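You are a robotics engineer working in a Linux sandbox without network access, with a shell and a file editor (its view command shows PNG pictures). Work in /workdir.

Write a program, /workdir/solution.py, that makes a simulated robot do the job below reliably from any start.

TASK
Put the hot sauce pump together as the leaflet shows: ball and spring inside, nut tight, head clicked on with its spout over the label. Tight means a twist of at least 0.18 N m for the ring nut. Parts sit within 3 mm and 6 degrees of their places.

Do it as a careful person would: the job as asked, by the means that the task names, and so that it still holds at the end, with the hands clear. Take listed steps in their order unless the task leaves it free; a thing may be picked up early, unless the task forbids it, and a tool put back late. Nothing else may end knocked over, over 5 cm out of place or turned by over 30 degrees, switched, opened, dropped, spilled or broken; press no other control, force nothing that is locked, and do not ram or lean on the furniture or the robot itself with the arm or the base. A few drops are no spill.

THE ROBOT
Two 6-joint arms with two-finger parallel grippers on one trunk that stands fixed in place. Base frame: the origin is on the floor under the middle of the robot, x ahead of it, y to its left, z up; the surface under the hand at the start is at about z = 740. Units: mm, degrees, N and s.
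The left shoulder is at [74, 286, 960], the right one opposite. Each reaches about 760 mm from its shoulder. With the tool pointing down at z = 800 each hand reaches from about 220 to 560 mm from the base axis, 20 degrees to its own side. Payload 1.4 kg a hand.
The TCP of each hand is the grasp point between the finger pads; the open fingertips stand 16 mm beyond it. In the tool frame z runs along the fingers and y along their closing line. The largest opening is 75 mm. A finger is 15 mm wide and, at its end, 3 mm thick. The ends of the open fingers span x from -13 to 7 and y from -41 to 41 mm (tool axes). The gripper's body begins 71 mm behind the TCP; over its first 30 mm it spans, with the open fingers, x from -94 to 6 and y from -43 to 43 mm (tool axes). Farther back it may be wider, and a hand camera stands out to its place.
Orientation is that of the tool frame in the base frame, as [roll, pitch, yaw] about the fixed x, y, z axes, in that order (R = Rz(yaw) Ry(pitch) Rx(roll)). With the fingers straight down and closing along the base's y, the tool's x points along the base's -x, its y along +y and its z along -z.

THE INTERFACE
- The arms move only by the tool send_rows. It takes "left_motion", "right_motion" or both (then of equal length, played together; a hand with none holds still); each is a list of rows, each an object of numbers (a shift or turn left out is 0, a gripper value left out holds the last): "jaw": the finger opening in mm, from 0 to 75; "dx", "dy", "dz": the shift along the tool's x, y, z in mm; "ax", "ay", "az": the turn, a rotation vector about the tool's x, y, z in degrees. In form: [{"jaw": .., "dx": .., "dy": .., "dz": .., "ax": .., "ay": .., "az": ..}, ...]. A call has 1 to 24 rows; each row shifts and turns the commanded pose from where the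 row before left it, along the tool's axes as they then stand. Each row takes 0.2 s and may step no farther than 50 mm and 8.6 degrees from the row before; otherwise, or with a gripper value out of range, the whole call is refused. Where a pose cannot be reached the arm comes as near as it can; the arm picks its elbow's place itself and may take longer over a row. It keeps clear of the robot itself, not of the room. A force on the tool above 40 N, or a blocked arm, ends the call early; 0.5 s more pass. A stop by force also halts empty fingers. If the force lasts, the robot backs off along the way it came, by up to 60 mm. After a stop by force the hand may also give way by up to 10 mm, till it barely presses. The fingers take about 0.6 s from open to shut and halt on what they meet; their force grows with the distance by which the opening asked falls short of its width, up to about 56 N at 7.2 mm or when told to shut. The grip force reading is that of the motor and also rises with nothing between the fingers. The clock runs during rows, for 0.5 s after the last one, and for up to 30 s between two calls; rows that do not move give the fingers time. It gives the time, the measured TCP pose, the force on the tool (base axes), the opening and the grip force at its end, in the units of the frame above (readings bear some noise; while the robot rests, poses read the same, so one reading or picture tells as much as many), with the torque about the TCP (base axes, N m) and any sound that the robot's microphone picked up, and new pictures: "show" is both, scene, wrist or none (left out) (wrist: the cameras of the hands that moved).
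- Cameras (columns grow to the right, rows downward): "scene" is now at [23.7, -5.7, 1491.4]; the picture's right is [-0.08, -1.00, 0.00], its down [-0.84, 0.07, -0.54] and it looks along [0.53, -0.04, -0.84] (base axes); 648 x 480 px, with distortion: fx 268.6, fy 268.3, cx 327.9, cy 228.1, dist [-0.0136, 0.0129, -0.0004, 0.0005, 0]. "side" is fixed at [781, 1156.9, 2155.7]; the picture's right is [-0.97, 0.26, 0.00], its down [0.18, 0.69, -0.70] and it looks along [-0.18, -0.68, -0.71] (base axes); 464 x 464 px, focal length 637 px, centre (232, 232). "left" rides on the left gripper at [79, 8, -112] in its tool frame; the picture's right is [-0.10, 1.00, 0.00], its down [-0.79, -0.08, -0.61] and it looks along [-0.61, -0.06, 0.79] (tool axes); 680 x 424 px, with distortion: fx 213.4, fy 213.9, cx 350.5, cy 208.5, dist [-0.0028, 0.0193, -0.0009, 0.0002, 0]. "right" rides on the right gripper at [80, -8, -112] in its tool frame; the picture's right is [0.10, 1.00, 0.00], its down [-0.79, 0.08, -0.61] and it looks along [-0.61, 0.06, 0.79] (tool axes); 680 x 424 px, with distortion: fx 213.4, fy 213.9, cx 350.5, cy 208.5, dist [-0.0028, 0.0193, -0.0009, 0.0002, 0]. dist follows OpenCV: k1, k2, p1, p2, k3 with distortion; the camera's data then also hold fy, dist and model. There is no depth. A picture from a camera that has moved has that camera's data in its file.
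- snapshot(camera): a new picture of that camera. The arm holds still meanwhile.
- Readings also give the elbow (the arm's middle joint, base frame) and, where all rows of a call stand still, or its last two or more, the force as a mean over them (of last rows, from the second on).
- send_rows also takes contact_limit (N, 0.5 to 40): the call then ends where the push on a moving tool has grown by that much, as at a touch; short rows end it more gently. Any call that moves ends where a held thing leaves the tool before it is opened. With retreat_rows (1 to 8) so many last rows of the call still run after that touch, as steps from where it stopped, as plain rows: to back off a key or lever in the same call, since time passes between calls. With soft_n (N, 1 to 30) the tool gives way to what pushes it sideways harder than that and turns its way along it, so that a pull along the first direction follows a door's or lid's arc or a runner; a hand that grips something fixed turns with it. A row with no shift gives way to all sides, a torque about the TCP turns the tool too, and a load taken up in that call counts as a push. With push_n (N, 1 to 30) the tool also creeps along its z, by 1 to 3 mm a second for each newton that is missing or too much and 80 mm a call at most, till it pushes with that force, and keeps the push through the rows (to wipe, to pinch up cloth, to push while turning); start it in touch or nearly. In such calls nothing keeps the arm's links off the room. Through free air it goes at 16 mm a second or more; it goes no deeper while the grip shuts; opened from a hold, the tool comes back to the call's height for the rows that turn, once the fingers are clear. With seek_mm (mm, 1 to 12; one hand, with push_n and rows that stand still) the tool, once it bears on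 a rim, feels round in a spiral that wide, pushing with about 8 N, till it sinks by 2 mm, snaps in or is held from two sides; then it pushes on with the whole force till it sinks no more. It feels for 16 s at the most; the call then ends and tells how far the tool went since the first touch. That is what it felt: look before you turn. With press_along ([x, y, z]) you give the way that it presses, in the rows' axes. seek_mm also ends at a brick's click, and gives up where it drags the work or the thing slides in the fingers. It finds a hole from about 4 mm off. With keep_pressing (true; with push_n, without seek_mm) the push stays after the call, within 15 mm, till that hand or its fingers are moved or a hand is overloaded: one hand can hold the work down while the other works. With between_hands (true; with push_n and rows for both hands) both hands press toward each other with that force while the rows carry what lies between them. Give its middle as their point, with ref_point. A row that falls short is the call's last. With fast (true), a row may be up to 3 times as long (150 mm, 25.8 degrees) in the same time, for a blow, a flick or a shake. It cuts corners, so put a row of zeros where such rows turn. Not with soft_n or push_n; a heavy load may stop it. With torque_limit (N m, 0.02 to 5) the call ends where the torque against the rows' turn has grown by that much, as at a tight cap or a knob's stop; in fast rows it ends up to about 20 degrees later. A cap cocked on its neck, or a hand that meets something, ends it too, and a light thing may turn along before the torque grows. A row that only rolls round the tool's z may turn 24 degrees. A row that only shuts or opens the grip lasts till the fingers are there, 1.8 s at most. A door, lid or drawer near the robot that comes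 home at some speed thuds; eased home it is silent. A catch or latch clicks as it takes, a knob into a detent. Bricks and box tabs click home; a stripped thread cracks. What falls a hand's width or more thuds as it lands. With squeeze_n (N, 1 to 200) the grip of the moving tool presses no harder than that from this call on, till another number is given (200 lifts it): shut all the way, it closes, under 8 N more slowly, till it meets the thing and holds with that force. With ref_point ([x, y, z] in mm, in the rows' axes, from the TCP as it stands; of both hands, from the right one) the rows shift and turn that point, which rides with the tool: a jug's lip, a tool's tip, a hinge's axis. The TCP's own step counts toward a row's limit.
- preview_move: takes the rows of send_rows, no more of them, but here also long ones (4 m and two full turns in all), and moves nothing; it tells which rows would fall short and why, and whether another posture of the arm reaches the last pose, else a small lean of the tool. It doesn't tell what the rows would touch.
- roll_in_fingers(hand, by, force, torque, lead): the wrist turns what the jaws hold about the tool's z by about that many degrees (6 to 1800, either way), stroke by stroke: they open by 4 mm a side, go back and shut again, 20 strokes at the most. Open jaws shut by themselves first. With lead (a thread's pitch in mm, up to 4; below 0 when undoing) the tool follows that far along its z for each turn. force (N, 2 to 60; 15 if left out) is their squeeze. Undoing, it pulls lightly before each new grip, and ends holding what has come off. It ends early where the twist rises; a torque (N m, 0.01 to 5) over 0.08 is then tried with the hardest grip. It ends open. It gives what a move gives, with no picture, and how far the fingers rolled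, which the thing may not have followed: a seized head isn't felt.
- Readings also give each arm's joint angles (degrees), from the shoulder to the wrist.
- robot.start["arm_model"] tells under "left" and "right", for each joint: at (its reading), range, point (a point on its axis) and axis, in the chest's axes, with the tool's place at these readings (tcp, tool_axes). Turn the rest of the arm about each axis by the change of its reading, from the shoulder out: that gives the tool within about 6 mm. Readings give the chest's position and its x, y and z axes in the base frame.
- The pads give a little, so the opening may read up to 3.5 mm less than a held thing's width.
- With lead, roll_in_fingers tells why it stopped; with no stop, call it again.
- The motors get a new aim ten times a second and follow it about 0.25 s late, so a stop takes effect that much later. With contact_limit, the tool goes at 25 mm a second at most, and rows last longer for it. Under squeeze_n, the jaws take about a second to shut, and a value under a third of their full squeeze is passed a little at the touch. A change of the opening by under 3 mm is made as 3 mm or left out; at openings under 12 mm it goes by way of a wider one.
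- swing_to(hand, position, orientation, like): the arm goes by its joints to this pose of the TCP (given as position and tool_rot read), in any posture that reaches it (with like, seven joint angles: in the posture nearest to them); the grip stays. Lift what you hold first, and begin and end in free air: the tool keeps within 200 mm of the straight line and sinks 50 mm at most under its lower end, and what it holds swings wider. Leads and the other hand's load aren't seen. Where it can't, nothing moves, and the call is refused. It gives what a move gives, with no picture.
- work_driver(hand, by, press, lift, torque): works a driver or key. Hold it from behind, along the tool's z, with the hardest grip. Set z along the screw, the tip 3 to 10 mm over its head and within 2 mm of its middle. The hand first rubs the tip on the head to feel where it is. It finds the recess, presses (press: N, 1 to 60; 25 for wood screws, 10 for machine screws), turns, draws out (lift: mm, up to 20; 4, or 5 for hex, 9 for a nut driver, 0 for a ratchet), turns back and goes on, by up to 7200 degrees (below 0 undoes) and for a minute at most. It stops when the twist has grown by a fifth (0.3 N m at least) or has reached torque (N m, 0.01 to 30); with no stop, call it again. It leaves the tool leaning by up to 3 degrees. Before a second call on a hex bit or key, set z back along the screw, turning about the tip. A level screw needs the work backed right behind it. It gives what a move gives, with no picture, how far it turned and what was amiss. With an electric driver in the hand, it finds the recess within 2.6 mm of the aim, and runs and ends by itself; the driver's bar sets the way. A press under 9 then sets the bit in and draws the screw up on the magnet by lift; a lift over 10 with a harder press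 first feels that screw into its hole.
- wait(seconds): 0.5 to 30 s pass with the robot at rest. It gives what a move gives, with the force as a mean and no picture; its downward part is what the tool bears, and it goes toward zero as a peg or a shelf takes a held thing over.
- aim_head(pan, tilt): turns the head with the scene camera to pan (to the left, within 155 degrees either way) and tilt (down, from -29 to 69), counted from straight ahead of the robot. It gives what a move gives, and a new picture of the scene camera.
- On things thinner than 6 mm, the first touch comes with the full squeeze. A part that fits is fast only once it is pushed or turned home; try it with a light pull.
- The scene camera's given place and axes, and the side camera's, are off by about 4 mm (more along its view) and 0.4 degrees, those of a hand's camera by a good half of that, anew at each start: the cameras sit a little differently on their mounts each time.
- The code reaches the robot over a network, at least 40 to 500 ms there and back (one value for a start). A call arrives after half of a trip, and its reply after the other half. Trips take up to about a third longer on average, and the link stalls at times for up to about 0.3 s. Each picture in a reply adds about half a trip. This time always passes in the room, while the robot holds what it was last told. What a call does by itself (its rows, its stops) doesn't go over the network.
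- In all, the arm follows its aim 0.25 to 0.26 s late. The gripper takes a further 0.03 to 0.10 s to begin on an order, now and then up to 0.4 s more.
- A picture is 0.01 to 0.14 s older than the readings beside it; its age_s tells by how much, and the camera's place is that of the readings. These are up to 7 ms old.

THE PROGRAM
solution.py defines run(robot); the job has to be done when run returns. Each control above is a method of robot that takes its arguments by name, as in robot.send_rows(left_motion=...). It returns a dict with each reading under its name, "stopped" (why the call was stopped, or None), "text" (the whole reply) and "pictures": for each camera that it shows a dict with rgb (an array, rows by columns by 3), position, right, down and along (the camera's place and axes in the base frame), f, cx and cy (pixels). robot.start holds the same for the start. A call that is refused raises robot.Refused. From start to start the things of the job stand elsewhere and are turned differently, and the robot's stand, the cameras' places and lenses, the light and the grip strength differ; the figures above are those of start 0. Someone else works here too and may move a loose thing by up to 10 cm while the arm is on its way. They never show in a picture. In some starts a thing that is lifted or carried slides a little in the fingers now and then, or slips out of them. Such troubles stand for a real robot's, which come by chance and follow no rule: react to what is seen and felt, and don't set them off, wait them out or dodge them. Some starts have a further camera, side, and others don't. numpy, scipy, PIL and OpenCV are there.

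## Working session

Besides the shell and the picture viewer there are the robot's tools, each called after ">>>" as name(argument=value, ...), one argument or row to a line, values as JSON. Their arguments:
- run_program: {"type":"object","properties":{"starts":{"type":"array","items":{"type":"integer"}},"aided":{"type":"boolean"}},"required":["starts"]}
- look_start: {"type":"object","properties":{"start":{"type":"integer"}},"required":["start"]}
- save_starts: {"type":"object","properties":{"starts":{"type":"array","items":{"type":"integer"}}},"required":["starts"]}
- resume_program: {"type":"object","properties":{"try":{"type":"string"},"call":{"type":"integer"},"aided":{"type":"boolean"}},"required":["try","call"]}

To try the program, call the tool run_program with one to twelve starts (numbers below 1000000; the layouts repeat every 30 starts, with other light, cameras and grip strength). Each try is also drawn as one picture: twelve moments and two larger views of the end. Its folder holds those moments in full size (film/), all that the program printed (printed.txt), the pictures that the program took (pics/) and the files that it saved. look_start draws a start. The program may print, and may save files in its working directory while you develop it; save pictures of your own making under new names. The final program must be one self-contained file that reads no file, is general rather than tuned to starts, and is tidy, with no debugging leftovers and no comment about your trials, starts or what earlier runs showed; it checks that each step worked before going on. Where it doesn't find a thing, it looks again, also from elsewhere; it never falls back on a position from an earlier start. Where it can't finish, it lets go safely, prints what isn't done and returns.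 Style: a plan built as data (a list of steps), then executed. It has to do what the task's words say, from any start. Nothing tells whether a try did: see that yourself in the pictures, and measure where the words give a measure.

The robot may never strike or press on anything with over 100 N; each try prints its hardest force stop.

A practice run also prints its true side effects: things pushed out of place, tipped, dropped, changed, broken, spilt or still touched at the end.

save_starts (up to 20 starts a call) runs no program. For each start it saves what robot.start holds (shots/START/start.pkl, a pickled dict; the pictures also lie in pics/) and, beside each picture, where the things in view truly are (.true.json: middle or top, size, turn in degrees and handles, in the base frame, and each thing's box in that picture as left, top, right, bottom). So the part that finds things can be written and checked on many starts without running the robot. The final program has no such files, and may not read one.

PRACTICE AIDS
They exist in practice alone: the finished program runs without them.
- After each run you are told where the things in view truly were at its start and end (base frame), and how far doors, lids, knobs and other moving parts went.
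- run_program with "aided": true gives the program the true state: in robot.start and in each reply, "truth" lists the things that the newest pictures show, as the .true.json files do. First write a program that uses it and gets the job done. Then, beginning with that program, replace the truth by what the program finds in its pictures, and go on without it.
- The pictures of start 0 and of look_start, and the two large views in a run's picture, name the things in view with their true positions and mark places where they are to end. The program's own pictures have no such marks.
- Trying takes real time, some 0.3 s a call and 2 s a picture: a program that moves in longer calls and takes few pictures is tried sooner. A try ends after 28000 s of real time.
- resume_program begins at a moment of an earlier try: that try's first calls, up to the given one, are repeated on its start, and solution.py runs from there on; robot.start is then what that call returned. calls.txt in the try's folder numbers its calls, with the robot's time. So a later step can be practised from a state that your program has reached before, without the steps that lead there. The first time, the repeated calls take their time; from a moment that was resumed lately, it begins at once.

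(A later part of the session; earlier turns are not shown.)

```bash
cd /workdir && ls && wc -l src/* && cat src/a_geometry.py src/b_solids.py src/c_kinematics.py
```

```text
bak
build.sh
dev
pics
runs
shots
solution.py
src
start0
tab.py
v
    92 src/a_geometry.py
   259 src/b_solids.py
   132 src/c_kinematics.py
    66 src/d_parts.py
   198 src/e_view.py
   173 src/f_world.py
   143 src/g_rig.py
   333 src/h_plan.py
    67 src/i_eyes.py
   219 src/j_find.py
   163 src/k_scout.py
   208 src/l_handling.py
   285 src/m_assembly.py
    58 src/n_main.py
  2396 total
import copy
import itertools
import math
from dataclasses import dataclass
from functools import cached_property, partial

import cv2
import numpy as np
from scipy import ndimage
from scipy.spatial.transform import Rotation

# --------------------------------------------------------------------------- geometry (mm, degrees)

X, Y, Z = np.eye(3)
TABLE = 740.0


def norm(v):
    return float(np.linalg.norm(v))


def unit(v):
    v = np.asarray(v, float)
    return v / (np.linalg.norm(v, axis=-1, keepdims=True) + 1e-12)


def turn(vector):
    """Rotation matrix of a rotation vector."""
    return cv2.Rodrigues(np.radians(np.asarray(vector, float)))[0]


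def turn_of(matrix):
    """Rotation vector of a rotation matrix."""
    return Rotation.from_matrix(matrix[:3, :3]).as_rotvec(degrees=True)


def frame(position=(0, 0, 0), axes=np.eye(3)):
    pose = np.eye(4)
    pose[:3, :3], pose[:3, 3] = axes, position
    return pose


def inverse(pose):
    return frame(-pose[:3, :3].T @ pose[:3, 3], pose[:3, :3].T)


def carry(pose, points):
    return np.asarray(points, float) @ pose[:3, :3].T + pose[:3, 3]


def moved(pose, shift):
    return frame(pose[:3, 3] + shift, pose[:3, :3])


def nudged(pose, step):
    """The pose shifted by step[:3] and turned about its own origin by step[3:], in the outer axes."""
    return frame(pose[:3, 3] + step[:3], turn(step[3:]) @ pose[:3, :3])


def gap(pose, origin):
    """The step that nudges origin to pose."""
    return np.r_[pose[:3, 3] - origin[:3, 3], turn_of(pose[:3, :3] @ origin[:3, :3].T)]


def swing_onto(a, b):
    """The shortest rotation that takes direction a to direction b."""
    axis = np.cross(a, b)
    if norm(axis) < 1e-9:
        axis = np.cross(a, X if abs(unit(a)[0]) < 0.9 else Y)
    return turn(unit(axis) * angle_between(a, b))


def angle_between(a, b):
    return math.degrees(math.atan2(norm(np.cross(a, b)), np.dot(a, b)))


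def bearing(v):
    return math.degrees(math.atan2(v[1], v[0]))


def toward(degrees):
    return np.array([math.cos(math.radians(degrees)), math.sin(math.radians(degrees)), 0.0])


def wrap(degrees, period=360.0):
    return (degrees + period / 2) % period - period / 2


def flat(v):
    return np.array([v[0], v[1], 0.0])


# --------------------------------------------------------------------------- solids and their edges
# edges(eye) gives points, tangents, outward directions and whether each point lies on the outline
# (1: unless the thing itself lies behind it, 2: always);
# depth(eye, ends) gives how far each sight line from the eye to an end runs through the solid;
# distance(points) gives how far each point lies outside it.


def span_between(origin, step, low, high):
    step = np.where(np.abs(step) < 1e-9, 1e-9, step)
    a, b = (low - origin) / step, (high - origin) / step
    return np.minimum(a, b), np.maximum(a, b)


def span_within(origin, step, radius):
    a = np.einsum("ij,ij->i", step, step) + 1e-12
    b = step @ origin
    root = np.sqrt(np.maximum(b * b - a * (origin @ origin - radius ** 2), 0))
    return (-b - root) / a, (-b + root) / a


def overlap(*spans):
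    low, high = 0.0, 1.0
    for a, b in spans:
        low, high = np.maximum(low, a), np.minimum(high, b)
    return np.maximum(high - low, 0)


def outside_of(*excesses):
    return np.sqrt(sum(np.maximum(e, 0) ** 2 for e in excesses)) + np.minimum(np.max(excesses, axis=0), 0)


def spokes(count):
    a = (np.arange(count) + 0.5) * 2 * math.pi / count
    return np.c_[np.cos(a), np.sin(a), np.zeros(count)]


def segment(a, b, outward, outline, pitch):
    count = max(2, int(norm(b - a) / pitch))
    share = (np.arange(count)[:, None] + 0.5) / count
    return a + share * (b - a), np.tile(unit(b - a), (count, 1)), np.tile(outward, (count, 1)), np.full(count, int(outline))


@dataclass
class Round:
    """A cylinder along z, with a bore if that is given."""
    radius: float
    low: float
    high: float
    bore: float = 0.0
    rims: str = "low high"
    at: np.ndarray = None

    def edges(self, eye, pitch):
        found = []
        for name, z, up in (("low", self.low, -1), ("high", self.high, 1)):
            for radius, side in ((self.radius, 1), (self.bore, -1)):
                if radius and name in self.rims:
                    out = spokes(max(12, int(2 * math.pi * radius / pitch)))
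                    points = radius * out + z * Z
                    wall_seen = side * np.einsum("ij,ij->i", out, eye - points) > 0
                    face_seen = up * (eye[2] - z) > 0
                    outward = side * out if face_seen else np.tile(up * Z, (len(out), 1))
                    keep = wall_seen | face_seen
                    found.append((points[keep], np.cross(Z, out)[keep], outward[keep], (wall_seen != face_seen)[keep] + 0))
        away = norm(eye[:2])
        if away > self.radius:
            for side in (-1, 1):
                out = toward(bearing(eye) + side * math.degrees(math.acos(self.radius / away)))
                found.append(segment(self.radius * out + self.low * Z, self.radius * out + self.high * Z, out, True, pitch))
        return found

    def depth(self, eye, ends):
        step = ends - eye
        spans = [span_between(eye[2], step[:, 2], self.low, self.high), span_within(eye[:2], step[:, :2], self.radius)]
        inside = overlap(*spans)
        if self.bore:
            inside = inside - overlap(*spans, span_within(eye[:2], step[:, :2], self.bore))
        return inside * np.linalg.norm(step, axis=1)

    def distance(self, points):
        x, y, z = np.moveaxis(points, -1, 0)
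        return outside_of(np.hypot(x, y) - self.radius, np.maximum(self.low - z, z - self.high))


@dataclass
class Turned:
    """A smooth body about the z axis, of which only the outline shows. Its profile lists radius and height."""
    profile: tuple
    at: np.ndarray = None

    def edges(self, eye, pitch):
        profile, found = np.array(self.profile, float), []
        normals = unit(np.diff(profile, axis=0)[:, ::-1] * (1, -1))
        grazing = (normals * (profile[:-1] - (0, eye[2]))).sum(1) / (normals[:, 0] * norm(eye[:2]) + 1e-9)
        limits = np.arccos(np.clip(grazing, -1, 1))

        def around(angles, pair):
            angles = np.atleast_1d(angles) + math.atan2(eye[1], eye[0])
            return np.c_[pair[0] * np.cos(angles), pair[0] * np.sin(angles), np.full(len(angles), pair[1])]

        for i, side in itertools.product(range(len(normals)), (1, -1)):
            if 0 < limits[i] < math.pi:
                ends = [around(side * limits[i], pair)[0] for pair in (profile[i], profile[i + 1], normals[i])]
                found.append(segment(*ends, True, pitch))
            if i and limits[i] != limits[i - 1] and np.linalg.det(normals[i - 1:i + 1]) > 0:
                count = math.ceil(abs(limits[i] - limits[i - 1]) * profile[i, 0] / pitch)
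                angles = side * (limits[i - 1] + (limits[i] - limits[i - 1]) * (np.arange(count) + 0.5) / count)
                outward = around(angles, unit(normals[i] + normals[i - 1]))
                found.append((around(angles, profile[i]), np.cross(Z, around(angles, (1, 0))), outward, np.full(count, 1)))
        return found

    @cached_property
    def core(self):
        return [Round(min(a[0], b[0]), a[1], b[1]) for a, b in zip(self.profile, self.profile[1:]) if b[1] > a[1]]

    def depth(self, eye, ends):
        return sum(piece.depth(eye, ends) for piece in self.core)

    def distance(self, points):
        return np.min([piece.distance(points) for piece in self.core], axis=0) - 1


@dataclass
class Block:
    """A box about the z axis."""
    half_x: float
    half_y: float
    low: float
    high: float
    creases: bool = True
    at: np.ndarray = None

    def edges(self, eye, pitch):
        low, high = np.array([-self.half_x, -self.half_y, self.low]), np.array([self.half_x, self.half_y, self.high])
        seen, found = (eye < low, eye > high), []
        for along, i, j in ((0, 1, 2), (1, 0, 2), (2, 0, 1)):
            for m, n in ((0, 0), (0, 1), (1, 0), (1, 1)):
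                if seen[m][i] + 0 + seen[n][j] in ((1, 2) if self.creases else (1,)):
                    a, outward = low.copy(), np.zeros(3)
                    a[i], a[j] = (low, high)[m][i], (low, high)[n][j]
                    b = a.copy()
                    b[along] = high[along]
                    outward[i if seen[n][j] else j] = 2 * (m if seen[n][j] else n) - 1
                    found.append(segment(a, b, outward, seen[m][i] != seen[n][j], 1.5 * pitch))
        return found

    def spans(self, eye, step, inset=0.0):
        halves = (self.half_x - inset, self.half_y - inset)
        return [span_between(eye[2], step[:, 2], self.low, self.high)] + [
            span_between(eye[i], step[:, i], -half, half) for i, half in enumerate(halves)]

    def depth(self, eye, ends):
        return overlap(*self.spans(eye, ends - eye)) * np.linalg.norm(ends - eye, axis=1)

    def across(self, points):
        return outside_of(np.abs(points[..., 0]) - self.half_x, np.abs(points[..., 1]) - self.half_y)

    def distance(self, points):
        return outside_of(self.across(points), np.maximum(self.low - points[..., 2], points[..., 2] - self.high))


@dataclass
class Pot(Block):
    """An open box with rounded corners, whose rim shows as a bright line."""
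    wall: float = 3.0
    corner: float = 4.5

    def edges(self, eye, pitch):
        half, found = np.array([self.half_x, self.half_y, 0.0]), []
        for out, along in ((X, Y), (-X, Y), (Y, X), (-Y, X)):
            run = (half - self.corner - 2) * along
            for inset, z, outward, on_rim in ((0, self.high, out, True), (self.wall, self.high, -out, True),
                                              (self.wall, self.low + 4.5, -out, False), (0.3, self.low + 0.7, out - Z, False)):
                middle = (half - inset) * out + z * Z
                found.append(segment(middle - run, middle + run, outward, 2 * on_rim, 1.5 * pitch))
        for signs in ((1, 1, 0), (1, -1, 0), (-1, 1, 0), (-1, -1, 0)):
            middle = (half - self.corner) * signs
            sides = Round(self.corner, self.low + 4, self.high - 4, rims="").edges(eye - middle, 1.5 * pitch)
            found += [(p + middle, t, o, 0 * outline) for p, t, o, outline in sides if (o[0] * signs >= 0).all()]
        return found

    def depth(self, eye, ends):
        step, cut = ends - eye, self.half_x + self.half_y - self.corner
        spans = self.spans(eye, step) + [span_between(eye @ d, step @ d, -cut, cut) for d in (X + Y, X - Y)]
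        return (overlap(*spans) - overlap(*spans, *self.spans(eye, step, self.wall))) * np.linalg.norm(step, axis=1)

    def across(self, points):
        return np.abs(super().across(points) + self.wall / 2) - self.wall / 2


@dataclass
class Sphere:
    radius: float
    at: np.ndarray = None

    def edges(self, eye, pitch):
        sine = self.radius / norm(eye)
        ring = spokes(max(12, int(2 * math.pi * self.radius / pitch))) @ swing_onto(Z, eye).T
        out = sine * unit(eye) + math.sqrt(max(1 - sine ** 2, 0)) * ring
        return [(self.radius * out, np.cross(unit(eye), ring), out, np.full(len(out), 1))]

    def depth(self, eye, ends):
        step = ends - eye
        return overlap(span_within(eye, step, self.radius)) * np.linalg.norm(step, axis=1)

    def distance(self, points):
        return np.linalg.norm(points, axis=-1) - self.radius


@dataclass
class Wires:
    """Bare edges that hide nothing: each a start, an end and an outward direction."""
    lines: list
    at: np.ndarray = None

    def edges(self, eye, pitch):
        return [segment(a, b, outward, True, pitch) for a, b, outward in self.lines]

    def depth(self, eye, ends):
        return np.zeros(len(ends))


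PLAIN, DARK, BRIGHT, RED, BLUE = (0, 0, 0), (-1, -1, -1), (1, 1, 1), (1, -0.7, -0.7), (-1, 0, 0.8)
WIRY = None


@dataclass
class Shape:
    """The solids of one thing. Its tint is the way its colour differs from what is usually behind it;
    a wiry thing stands out only by its texture."""
    solids: list
    tint: tuple = PLAIN

    def edges(self, eye, pitch):
        found = []
        for solid in self.solids:
            if solid.at is None:
                found += solid.edges(eye, pitch)
            else:
                axes = solid.at[:3, :3].T
                found += [(carry(solid.at, p), t @ axes, o @ axes, outline)
                          for p, t, o, outline in solid.edges(carry(inverse(solid.at), eye), pitch)]
        return [np.concatenate(column) for column in zip(*found)]

    def depth(self, eye, ends):
        total = np.zeros(len(ends))
        for solid in self.solids:
            if solid.at is None:
                total += solid.depth(eye, ends)
            else:
                back = inverse(solid.at)
                total += solid.depth(carry(back, eye), carry(back, ends))
        return total

    def distance(self, points):
        return np.min([solid.distance(points if solid.at is None else carry(inverse(solid.at), points))
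                       for solid in self.solids], axis=0)


# --------------------------------------------------------------------------- the arms' build

HANDS = ("left", "right")
MIRROR = {"left": -1, "right": 1}
SHOULDER = {"left": np.array([60.0, 300.0, 959.6]), "right": np.array([60.0, -300.0, 959.6])}
JOINT_LOW = np.array([-148.0, -88.0, 2.0, -88.0, 2.0, -118.0])
JOINT_HIGH = np.array([173.0, 118.0, 175.0, 88.0, 178.0, 118.0])
JOINT_ZERO = np.array([0.0, 0.0, 0.0, 0.0, 90.0, 0.0])
JOINT_AXIS = (2, 1, 1, 1, 0, 2)
LINK = np.array([(0, 0, 0), (20.5, 0, 0), (0, 0, 264), (-60, 0, 244.9), (0, 0, 74), (0, 0, 166)], float)
TCP_OFFSET = np.array([44.0, 0.0, 0.0])
FINGER_TIP = 16.0
FINGER_BACK = 6.0
# A finger's sections in the tool frame: z, its thickness, and x of its slanted edge.
FINGER = np.array([(16, 3.0, -2.0), (13, 3.6, -5.2), (6, 4.9, -11.9), (-4, 6.5, -19.6), (-15, 9.2, -26.4),
                   (-30, 15.8, -36.4), (-45, 22.0, -47.5), (-71, 32.0, -94.0)])
FINGER_CORNERS = np.array([(FINGER_BACK, 0, FINGER_TIP), (FINGER[0, 2], 0, FINGER_TIP)])


def about(axis, degrees):
    """Rotation matrices about x, y or z (0, 1, 2), for any array of angles."""
    a = np.radians(degrees)
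    i, j = (axis + 1) % 3, (axis + 2) % 3
    m = np.zeros(np.shape(a) + (3, 3))
    m[..., axis, axis] = 1
    m[..., i, i] = m[..., j, j] = np.cos(a)
    m[..., j, i], m[..., i, j] = np.sin(a), -np.sin(a)
    return m


def frames(positions, axes):
    poses = np.zeros(np.broadcast_shapes(np.shape(positions)[:-1], np.shape(axes)[:-2]) + (4, 4))
    poses[..., :3, :3], poses[..., :3, 3], poses[..., 3, 3] = axes, positions, 1
    return poses


def joint_sign(hand, index):
    return 1 if JOINT_AXIS[index] == 1 else MIRROR[hand]


def joint_frames(hand, joints):
    """Place and axes of each joint, for any array of postures."""
    joints = np.asarray(joints, float)
    place, axes, found = SHOULDER[hand], np.eye(3), []
    for i, axis in enumerate(JOINT_AXIS):
        place = place + axes @ LINK[i]
        axes = axes @ about(axis, joint_sign(hand, i) * (joints[..., i] - JOINT_ZERO[i]))
        found.append((place, axes))
    return found


def tool_pose(hand, joints):
    place, axes = joint_frames(hand, joints)[-1]
    return frames(place + axes @ TCP_OFFSET, axes)


def posture_for(hand, poses):
    """Joint angles for any array of tool poses; not-a-number where a pose is out of reach."""
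    axes = poses[..., :3, :3]
    wrist = poses[..., :3, 3] - axes @ (TCP_OFFSET + LINK[5]) - SHOULDER[hand]
    heading = np.degrees(np.arctan2(wrist[..., 1], wrist[..., 0]))
    axes = about(2, -heading) @ axes
    side = -np.degrees(np.arcsin(np.clip(axes[..., 1, 2], -1, 1)))
    pitch = np.arctan2(axes[..., 0, 2], axes[..., 2, 2]) % (2 * math.pi)
    rest = about(0, -side) @ about(1, -np.degrees(pitch)) @ axes
    roll = np.degrees(np.arctan2(rest[..., 1, 0], rest[..., 0, 0]))
    out = np.hypot(wrist[..., 0], wrist[..., 1]) - LINK[1, 0] - LINK[4, 2] * np.sin(pitch)
    up = wrist[..., 2] - LINK[4, 2] * np.cos(pitch)
    upper, fore = norm(LINK[2]), norm(LINK[3])
    cosine = (out ** 2 + up ** 2 - upper ** 2 - fore ** 2) / (2 * upper * fore)
    bend = np.arccos(np.where(np.abs(cosine) <= 1, cosine, np.nan))
    shoulder = np.degrees(np.arctan2(out, up) - np.arctan2(fore * np.sin(bend), upper + fore * np.cos(bend)))
    elbow = np.degrees(bend + math.atan2(-LINK[3, 0], LINK[3, 2]))
    m = MIRROR[hand]
    return np.stack([m * heading, shoulder, elbow, np.degrees(pitch) - shoulder - elbow, 90 + m * side, m * roll], -1)


def room_in_joints(joints):
    """Degrees to the nearest joint stop or to a straight elbow; far below zero when out of reach."""
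    room = np.minimum(joints - JOINT_LOW, JOINT_HIGH - joints).min(-1)
    return np.nan_to_num(np.minimum(room, (joints[..., 2] - 22.0) / 2), nan=-90.0)


def pointing(heading, tilt):
    """Tool axes with the fingers down, leaning by tilt toward the heading, and the camera behind them."""
    return about(2, heading) @ about(1, -np.asarray(tilt, float)) @ np.diag([-1.0, 1.0, -1.0])


def finger_outline(opening):
    """The fingers' edges as the hand's own camera sees them."""
    lines = []
    for side in (-1, 1):
        back = [np.array([FINGER_BACK, side * (opening / 2 + thick), z]) for z, thick, _ in FINGER[1:-1]]
        slant = [np.array([x, side * opening / 2, z]) for z, _, x in FINGER[1:-1]]
        lines += [(a, b, side * Y) for a, b in zip(back, back[1:])]
        lines += [(a, b, -side * Y) for a, b in zip(slant, slant[1:])]
    return Shape([Wires(lines)], DARK)


def gripper_hulls(opening):
    """Corner points of convex pieces that cover the gripper, in the tool frame."""
    hulls = [np.array([(x, y, z) for x in (-94, 8) for y in (-50, 50) for z in (-68, -100)], float)]
    for side in (-1, 1):
        rings = [[(FINGER_BACK, side * opening / 2, z), (FINGER_BACK, side * (opening / 2 + thick), z),
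                  (x, side * opening / 2, z)] for z, thick, x in FINGER]
        hulls += [np.array(a + b) for a, b in zip(rings, rings[1:])]
    return hulls


def hand_spheres(opening):
    """Centres and radii of spheres that cover the fingers, the gripper's body and the camera, in the tool frame."""
    spheres = []
    for z in (14, 9, 3, -4, -12, -21, -31, -43, -57):
        thick, slant = (np.interp(-z, -FINGER[:, 0], FINGER[:, i]) for i in (1, 2))
        r = thick / 2
        for x in np.linspace(FINGER_BACK - r, slant + r, 2 if z > 0 else 3):
            spheres += [(x, side * (opening / 2 + r), z, r - min(z, 0) / 15) for side in (-1, 1)]
    spheres += [(x, y, -86, 22) for x in (-78, -44, -10) for y in (-40, 0, 40)]
    spheres += [(-44, 0, -120, 45), (-44, 0, -166, 48), (20, 0, -128, 22), (52, 0, -128, 20)]
    spheres += [(87, y, -118, 20) for y in (-14, 14)]
    return np.array(spheres, float)


def arm_spheres(hand, joints, spheres):
    """Centres, for any array of postures, and radii of the given tool-frame spheres and of those along the arm."""
    chain = joint_frames(hand, joints)
    place, axes = chain[-1]
    on_tool = place[..., None, :] + (spheres[:, :3] + TCP_OFFSET) @ np.swapaxes(axes, -1, -2)
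    on_links = [chain[3][0] + share * (chain[2][0] - chain[3][0]) for share in (0, 0.25, 0.5, 0.75, 1)]
    return np.concatenate([on_tool, np.stack(on_links, -2)], -2), np.r_[spheres[:, 3], np.full(len(on_links), 55.0)]
```

```bash
cd /workdir && cat src/d_parts.py src/e_view.py
```

```text
# --------------------------------------------------------------------------- the things of the job
# Each thing's frame has its origin at the middle of its foot and z up along its axis.


@dataclass
class Pinch:
    height: float               # where on the thing's axis the pads take it
    width: float
    depth: float                # how far behind the fingertips that point lies
    floor: float = 1.0          # the fingertips stay above this height
    squeeze: float = 30.0


@dataclass
class Kind:
    shape: Shape
    height: float
    radius: float
    cue: str                    # what makes it stand out from the table
    levels: tuple               # the heights at which that cue is looked for, the lowest first
    symmetry: float = 0.0       # the turn about z that maps it onto itself; 0: any
    pinch: Pinch = None
    lying: tuple = None         # on its side: how high its foot's middle lies, and the angle of its axis to the vertical
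    side_pinch: Pinch = None    # how it is taken then
    plate: float = 0.0          # the height of a flat top on which other things may stand


def tube(start, end, radius):
    start, end = np.array(start, float), np.array(end, float)
    return Round(radius, 0, norm(end - start), rims="", at=frame(start, swing_onto(Z, end - start)))


def socket(x, y, radius, top):
    return Round(radius, 14, top, radius - 3, rims="high", at=frame((x, y, 0)))


JAR, LID, BARREL, BALL, SPRING, PLUNGER, NUT, COLLAR, HEAD, BOARD, LEAFLET = (
    "jar", "lid", "barrel", "ball", "spring", "plunger", "nut", "collar", "head", "board", "leaflet")
KINDS = {
    LID: Kind(Shape([Block(56, 76, 8, 12, creases=False), Round(21, 12, 30, 17.1)], DARK), 30, 94, "dark", (11,), 180,
              Pinch(22, 42, 7, floor=13.5, squeeze=200), plate=12),
    BOARD: Kind(Shape([Block(80, 65, 0, 14), socket(-45, 35.5, 15, 44), socket(45, 35.5, 17, 26),
                       socket(-45, -35.5, 16.5, 26)], BLUE), 44, 103, "blue", (13,), 360, plate=14),
    JAR: Kind(Shape([Pot(55, 75, 0, 113)], BRIGHT), 113, 93, "texture", (112,), 180, Pinch(102, 4, 8, squeeze=200)),
    LEAFLET: Kind(Shape([Block(210, 25, 0, 306, at=frame(axes=turn(-30 * X)) @ frame(25 * Y)),
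                         Block(225, 120, 0, 5, at=frame(115 * Y))]), 265, 290, "white", (8,), 360),
    NUT: Kind(Shape([Round(25.2, 0, 20.5, 8.05)], DARK), 21, 25, "dark", (18,), pinch=Pinch(11, 50, 7, floor=2, squeeze=45)),
    HEAD: Kind(Shape([Turned(((0, 0), (16, 0), (16, 13.5), (18.5, 19.4), (19.1, 25.5), (12, 28.3), (0, 29))),
                      tube((0, -19, 19.5), (0, -88, 21.5), 6), tube((0, -100, 14), (0, -100, 3), 5)], RED),
               29, 105, "red", (21,), 360, Pinch(22, 38, 10, squeeze=200)),
    COLLAR: Kind(Shape([Round(12, 0, 14, 8.3)], RED), 14, 12, "red", (9,), pinch=Pinch(7, 24, 5.5, floor=0),
                 lying=(12, 90), side_pinch=Pinch(7, 24, 5, floor=0)),
    BARREL: Kind(Shape([Round(11.8, 0, 26, rims="low"), Round(16.4, 26, 101.5, 14.3, rims="low"),
                        Round(19.8, 101.5, 104, 14.3)]), 104, 20, "texture", (10, 102.5, 102.5),
                 pinch=Pinch(102.7, 39.6, 8, squeeze=40), lying=(14.9, 87.3), side_pinch=Pinch(55, 32.4, 8)),
    PLUNGER: Kind(Shape([Round(13.2, 0, 15.4), Round(6.85, 15.4, 81, rims="high")]), 81, 13, "texture", (10, 45, 76),
                  pinch=Pinch(66, 13.8, 10, squeeze=40), lying=(13.3, 94.5), side_pinch=Pinch(48, 13.8, 5, squeeze=40)),
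    SPRING: Kind(Shape([Round(11.7, 1.2, 38.9)], WIRY), 40, 11.5, "texture", (8, 32), pinch=Pinch(31, 23, 9),
                 lying=(11.5, 90), side_pinch=Pinch(22, 23, 7)),
    BALL: Kind(Shape([Sphere(7, frame((0, 0, 7)))], WIRY), 14, 7, "texture", (7,),
               pinch=Pinch(7, 14, 4.5, floor=-1, squeeze=20)),
}
BULKY = (LID, BOARD, JAR, LEAFLET)
LABEL = np.array([(x, -75, z) for x in np.linspace(-36, 36, 9) for z in (55, 62, 71, 78)], float)


# --------------------------------------------------------------------------- fitting shapes to pictures

EDGE_NOISE = 0.45       # px
OUTLINE_BIAS = 0.25     # px by which blur may swell or shrink a whole outline
WIRY_BIAS = 2.0         # the same for an outline of texture
FARFETCHED = 6.0        # standard deviations from the expected pose beyond which a fit is not believed


def sampled(image, pixels):
    """The image's values at any array of pixel places."""
    places = np.asarray(pixels, np.float32).reshape(-1, 2)
    rows = np.zeros((len(places) // 512 + 1, 512, 2), np.float32)
    rows.reshape(-1, 2)[:len(places)] = places
    values = cv2.remap(image, rows, None, cv2.INTER_LINEAR).reshape((-1,) + image.shape[2:])
    return values[:len(places)].reshape(np.shape(pixels)[:-1] + image.shape[2:])


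def step_up(value, threshold, softness):
    return np.clip(0.5 + (value - threshold) / (2 * softness), 0, 1)


class View:
    """One picture of a hand's camera. Points are given in the camera's frame."""

    def __init__(self, picture):
        self.focal = np.array([picture["f"], picture.get("fy", picture["f"])], float)
        self.centre = np.array([picture["cx"], picture["cy"]], float)
        self.lens = np.array(picture.get("dist", np.zeros(5)), float)
        self.colour = cv2.GaussianBlur(picture["rgb"].astype(np.float32), (0, 0), 0.7)
        self.slope = np.dstack([cv2.Sobel(self.colour, -1, *order, ksize=1) / 2 for order in ((1, 0), (0, 1))])
        self.busy = np.sqrt(2 * (self.slope ** 2).mean(2))
        self.knee = max(2.2, 2.5 * float(np.median(self.busy)))
        self.free = np.ones(self.busy.shape, np.uint8)

    @cached_property
    def texture(self):
        """Near 1 in and between edges that lie close together, near 0 on smooth or wholly blue surfaces."""
        not_blue = cv2.dilate(step_up(self.colour[..., 0] / (self.colour[..., 2] + 1), 0.78, 0.08), np.ones((3, 3)))
        edgy = not_blue * self.busy ** 2 / (self.busy ** 2 + (1.2 * self.knee) ** 2)
        closed = cv2.morphologyEx(edgy, cv2.MORPH_CLOSE, cv2.getStructuringElement(cv2.MORPH_ELLIPSE, (7, 7)))
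        return cv2.GaussianBlur(closed, (0, 0), 0.8)

    def pixels(self, points):
        p = points[..., :2] / np.maximum(points[..., 2:], 1.0)
        x, y = p[..., :1], p[..., 1:]
        k1, k2, p1, p2, k3 = self.lens
        r = np.minimum(x * x + y * y, 5.0)
        skew = np.concatenate([2 * p1 * x * y + p2 * (r + 2 * x * x), p1 * (r + 2 * y * y) + 2 * p2 * x * y], -1)
        return (p * (1 + r * (k1 + r * (k2 + r * k3))) + skew) * self.focal + self.centre

    def cover(self, hulls):
        """Leave out the parts of the picture that show these convex pieces."""
        for hull in hulls:
            cv2.fillConvexPoly(self.free, cv2.convexHull(np.round(self.pixels(hull)).astype(np.int32)), 0)
        self.free = cv2.erode(self.free, np.ones((5, 5), np.uint8))

    def shows(self, points):
        pixels = np.round(self.pixels(points)).astype(int)
        inside = (points[..., 2] > 20) & (pixels >= 4).all(-1) & (pixels < np.array(self.free.shape[::-1]) - 4).all(-1)
        inside &= np.linalg.norm(points[..., :2], axis=-1) < 2 * points[..., 2]
        pixels[~inside] = 0
        return inside & (self.free[pixels[..., 1], pixels[..., 0]] > 0)

    def strength(self, pixels, normals, outline, tint):
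        """How much of an edge lies across each normal, at each of the places given for it (edge, place, 2)."""
        if tint is WIRY:
            inner, outer = (sampled(self.texture, pixels + beyond * normals) for beyond in (0.3, 2.3))
            return 8 * self.knee * np.maximum(inner - outer, 0)
        dx, dy = sampled(self.slope[..., :3], pixels), sampled(self.slope[..., 3:], pixels)
        nx, ny = normals[..., :1], normals[..., 1:]
        across, along = dx * nx + dy * ny, dy * nx - dx * ny
        value = np.sqrt((across ** 2).mean(-1)) - 0.7 * np.sqrt((along ** 2).mean(-1))
        return np.where(outline & (across @ np.array(tint, np.float32) > 0), 0, np.maximum(value, 0))


@dataclass
class Edges:
    """A shape's edge points that a view should show."""
    points: np.ndarray
    pixels: np.ndarray
    normals: np.ndarray
    outline: np.ndarray
    share: float


def edges_in(view, shape, pose, blockers=(), spacing=2.5):
    eye = inverse(pose)[:3, 3]
    points, tangents, outward, outline = shape.edges(eye, max(1.0, spacing * norm(eye) / view.focal[0]))
    facing = shape.depth(eye, points + 0.15 * outward + 0.3 * unit(eye - points)) < 0.05
    points, tangents, outward, outline = points[facing], tangents[facing], outward[facing], outline[facing]
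    outline = outline > (shape.depth(eye, eye + 3 * (points + 0.7 * outward - eye)) > 0.05)
    if shape.tint is WIRY:
        points, tangents, outward, outline = points[outline], tangents[outline], outward[outline], outline[outline]
    ahead = carry(pose, points)
    seen = view.shows(ahead)
    for other, back in blockers:
        if seen.any():
            seen[seen] = other.depth(back[:3, 3], carry(back, ahead[seen])) < 0.8
    pixels = view.pixels(ahead[seen])
    normals = unit(view.pixels(carry(pose, points[seen] + 0.1 * tangents[seen])) - pixels)[:, ::-1] * (-1, 1)
    side = ((view.pixels(carry(pose, points[seen] + 0.1 * outward[seen])) - pixels) * normals).sum(1)
    return Edges(points[seen], pixels, normals * np.sign(side)[:, None], outline[seen], seen.sum() / max(len(seen), 1))


def nearest_edges(view, edges, tint, reach):
    """For each edge point the offset along its normal to the likeliest edge in the picture, and its weight."""
    offsets = np.arange(-math.ceil(2.5 * reach) - 1, math.ceil(2.5 * reach) + 2.0)
    places = edges.pixels[:, None] + offsets[:, None] * edges.normals[:, None]
    value = view.strength(places, edges.normals[:, None], edges.outline[:, None], tint)
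    inner = value[:, 1:-1]
    weight = ((inner >= value[:, :-2]) & (inner > value[:, 2:])) * inner ** 2 / (inner ** 2 + view.knee ** 2)
    i, j = np.arange(len(value)), (weight * np.exp(-0.5 * (offsets[1:-1] / reach) ** 2)).argmax(1)
    a, b, c = value[i, j], value[i, j + 1], value[i, j + 2]
    return offsets[j + 1] + np.clip(0.5 * (a - c) / np.minimum(a - 2 * b + c, -1e-6), -0.5, 0.5), weight[i, j]


def pixel_rates(view, edges, pose):
    """How far each edge point moves along its normal as the pose is nudged."""
    ahead = carry(pose, edges.points)
    lateral = edges.normals * view.focal / ahead[:, 2:]
    rates = np.c_[lateral, -(lateral * ahead[:, :2]).sum(1) / ahead[:, 2]]
    return np.c_[rates, np.radians(np.cross(ahead - pose[:3, 3], rates))]


@dataclass
class Fit:
    """A shape fitted to a view. For a step s from the expected pose, its misfit is s.weight.s - 2 pull.s."""
    pose: np.ndarray
    score: float = 0.0
    weight: np.ndarray = None
    pull: np.ndarray = None
    edges: Edges = None
    surprise: float = 0.0       # standard deviations from the expected pose


def fit_from(view, shape, pose, expected, spread, blockers, reaches):
    prior = np.zeros((7, 7))
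    prior[:6, :6], prior[6, 6] = np.linalg.inv(spread), (WIRY_BIAS if shape.tint is WIRY else OUTLINE_BIAS) ** -2
    bias = 0.0
    for reach in reaches:
        edges = edges_in(view, shape, pose, blockers)
        if len(edges.points) < 6:
            return Fit(pose)
        offsets, strength = nearest_edges(view, edges, shape.tint, reach)
        rates, step = np.c_[pixel_rates(view, edges, pose), edges.outline], np.r_[np.zeros(6), bias]
        so_far = np.r_[gap(pose, expected), 0.0]
        for _ in range(3):
            weights = strength / (1 + ((rates @ step - offsets) / (0.6 * reach)) ** 2) / EDGE_NOISE ** 2
            weight, pull = rates.T @ (rates * weights[:, None]), rates.T @ (weights * offsets)
            step = np.linalg.solve(weight + prior, pull - prior @ so_far)
        pose, bias = nudged(pose, step[:6]), step[6]
    surprise = math.sqrt(gap(pose, expected) @ prior[:6, :6] @ gap(pose, expected))
    if surprise > FARFETCHED:
        return Fit(expected, edges=edges)
    score = float(np.mean(strength * np.exp(-0.5 * ((rates @ step - offsets) / 0.6) ** 2)))
    pull = pull + weight @ so_far
    through_bias = weight[:6, 6] / (weight[6, 6] + prior[6, 6])
    weight, pull = weight[:6, :6] - np.outer(through_bias, weight[6, :6]), pull[:6] - through_bias * pull[6]
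    return Fit(pose, score, weight, pull, edges, surprise)


def likely_shifts(view, shape, pose, spread, blockers):
    """The likeliest nudges of the pose, within its spread, that slide the shape's image onto edges."""
    edges = edges_in(view, shape, pose, blockers, 4.0)
    if len(edges.points) < 5:
        return []
    middle = carry(pose, edges.points).mean(0)
    rates = pixel_rates(view, Edges(np.tile(edges.points.mean(0), (2, 1)), None, np.eye(2), None, 1), pose)
    scatter = rates @ spread @ rates.T + 0.3 * np.eye(2)
    reach = np.minimum(3.2 * np.sqrt(np.diag(scatter)), 45.0)
    if reach.max() < 3.5:
        return [np.zeros(6)]
    stride = 1.0 if reach.max() < 15 or middle[2] > 12 * np.ptp(edges.points, axis=0).max() else 1.5
    grid = np.stack(np.meshgrid(*[stride * np.arange(-int(r / stride), int(r / stride) + 1) for r in reach]), -1)
    pick = slice(None, None, len(edges.points) // 90 + 1)
    value = view.strength(edges.pixels[pick, None, None] + grid, edges.normals[pick, None, None],
                          edges.outline[pick, None, None], shape.tint)
    value = cv2.GaussianBlur((value / (value + 1.5 * view.knee)).mean(0), (0, 0), 0.9)
    value *= np.exp(-0.02 * np.einsum("...i,ij,...j", grid, np.linalg.inv(scatter), grid))
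    peaks = np.argwhere(value == ndimage.maximum_filter(value, 5))
    peaks = sorted(map(tuple, peaks), key=lambda p: -value[p])[:3]
    return [spread @ rates.T @ np.linalg.solve(scatter, grid[p]) for p in peaks if value[p] >= 0.6 * value[peaks[0]]]


def fit_shape(view, shape, expected, spread, blockers=()):
    """The best fit of a shape whose pose is expected with this covariance."""
    edges = edges_in(view, shape, expected, blockers, 6.0)
    if len(edges.points) < 4:
        return Fit(expected)
    rates = pixel_rates(view, edges, expected)
    doubt = math.sqrt(np.einsum("ij,jk,ik->i", rates, spread, rates).max())
    widest = min(doubt, 0.08 * np.ptp(edges.pixels, axis=0).max())
    reaches = [r for r in (6, 4, 3, 2) if r < 1.5 * widest] + [1.4, 1, 1]
    fits = [fit_from(view, shape, nudged(expected, step), expected, spread, blockers, reaches)
            for step in likely_shifts(view, shape, expected, spread, blockers)]
    return max(fits + [Fit(expected, edges=edges)], key=lambda fit: fit.score)
```

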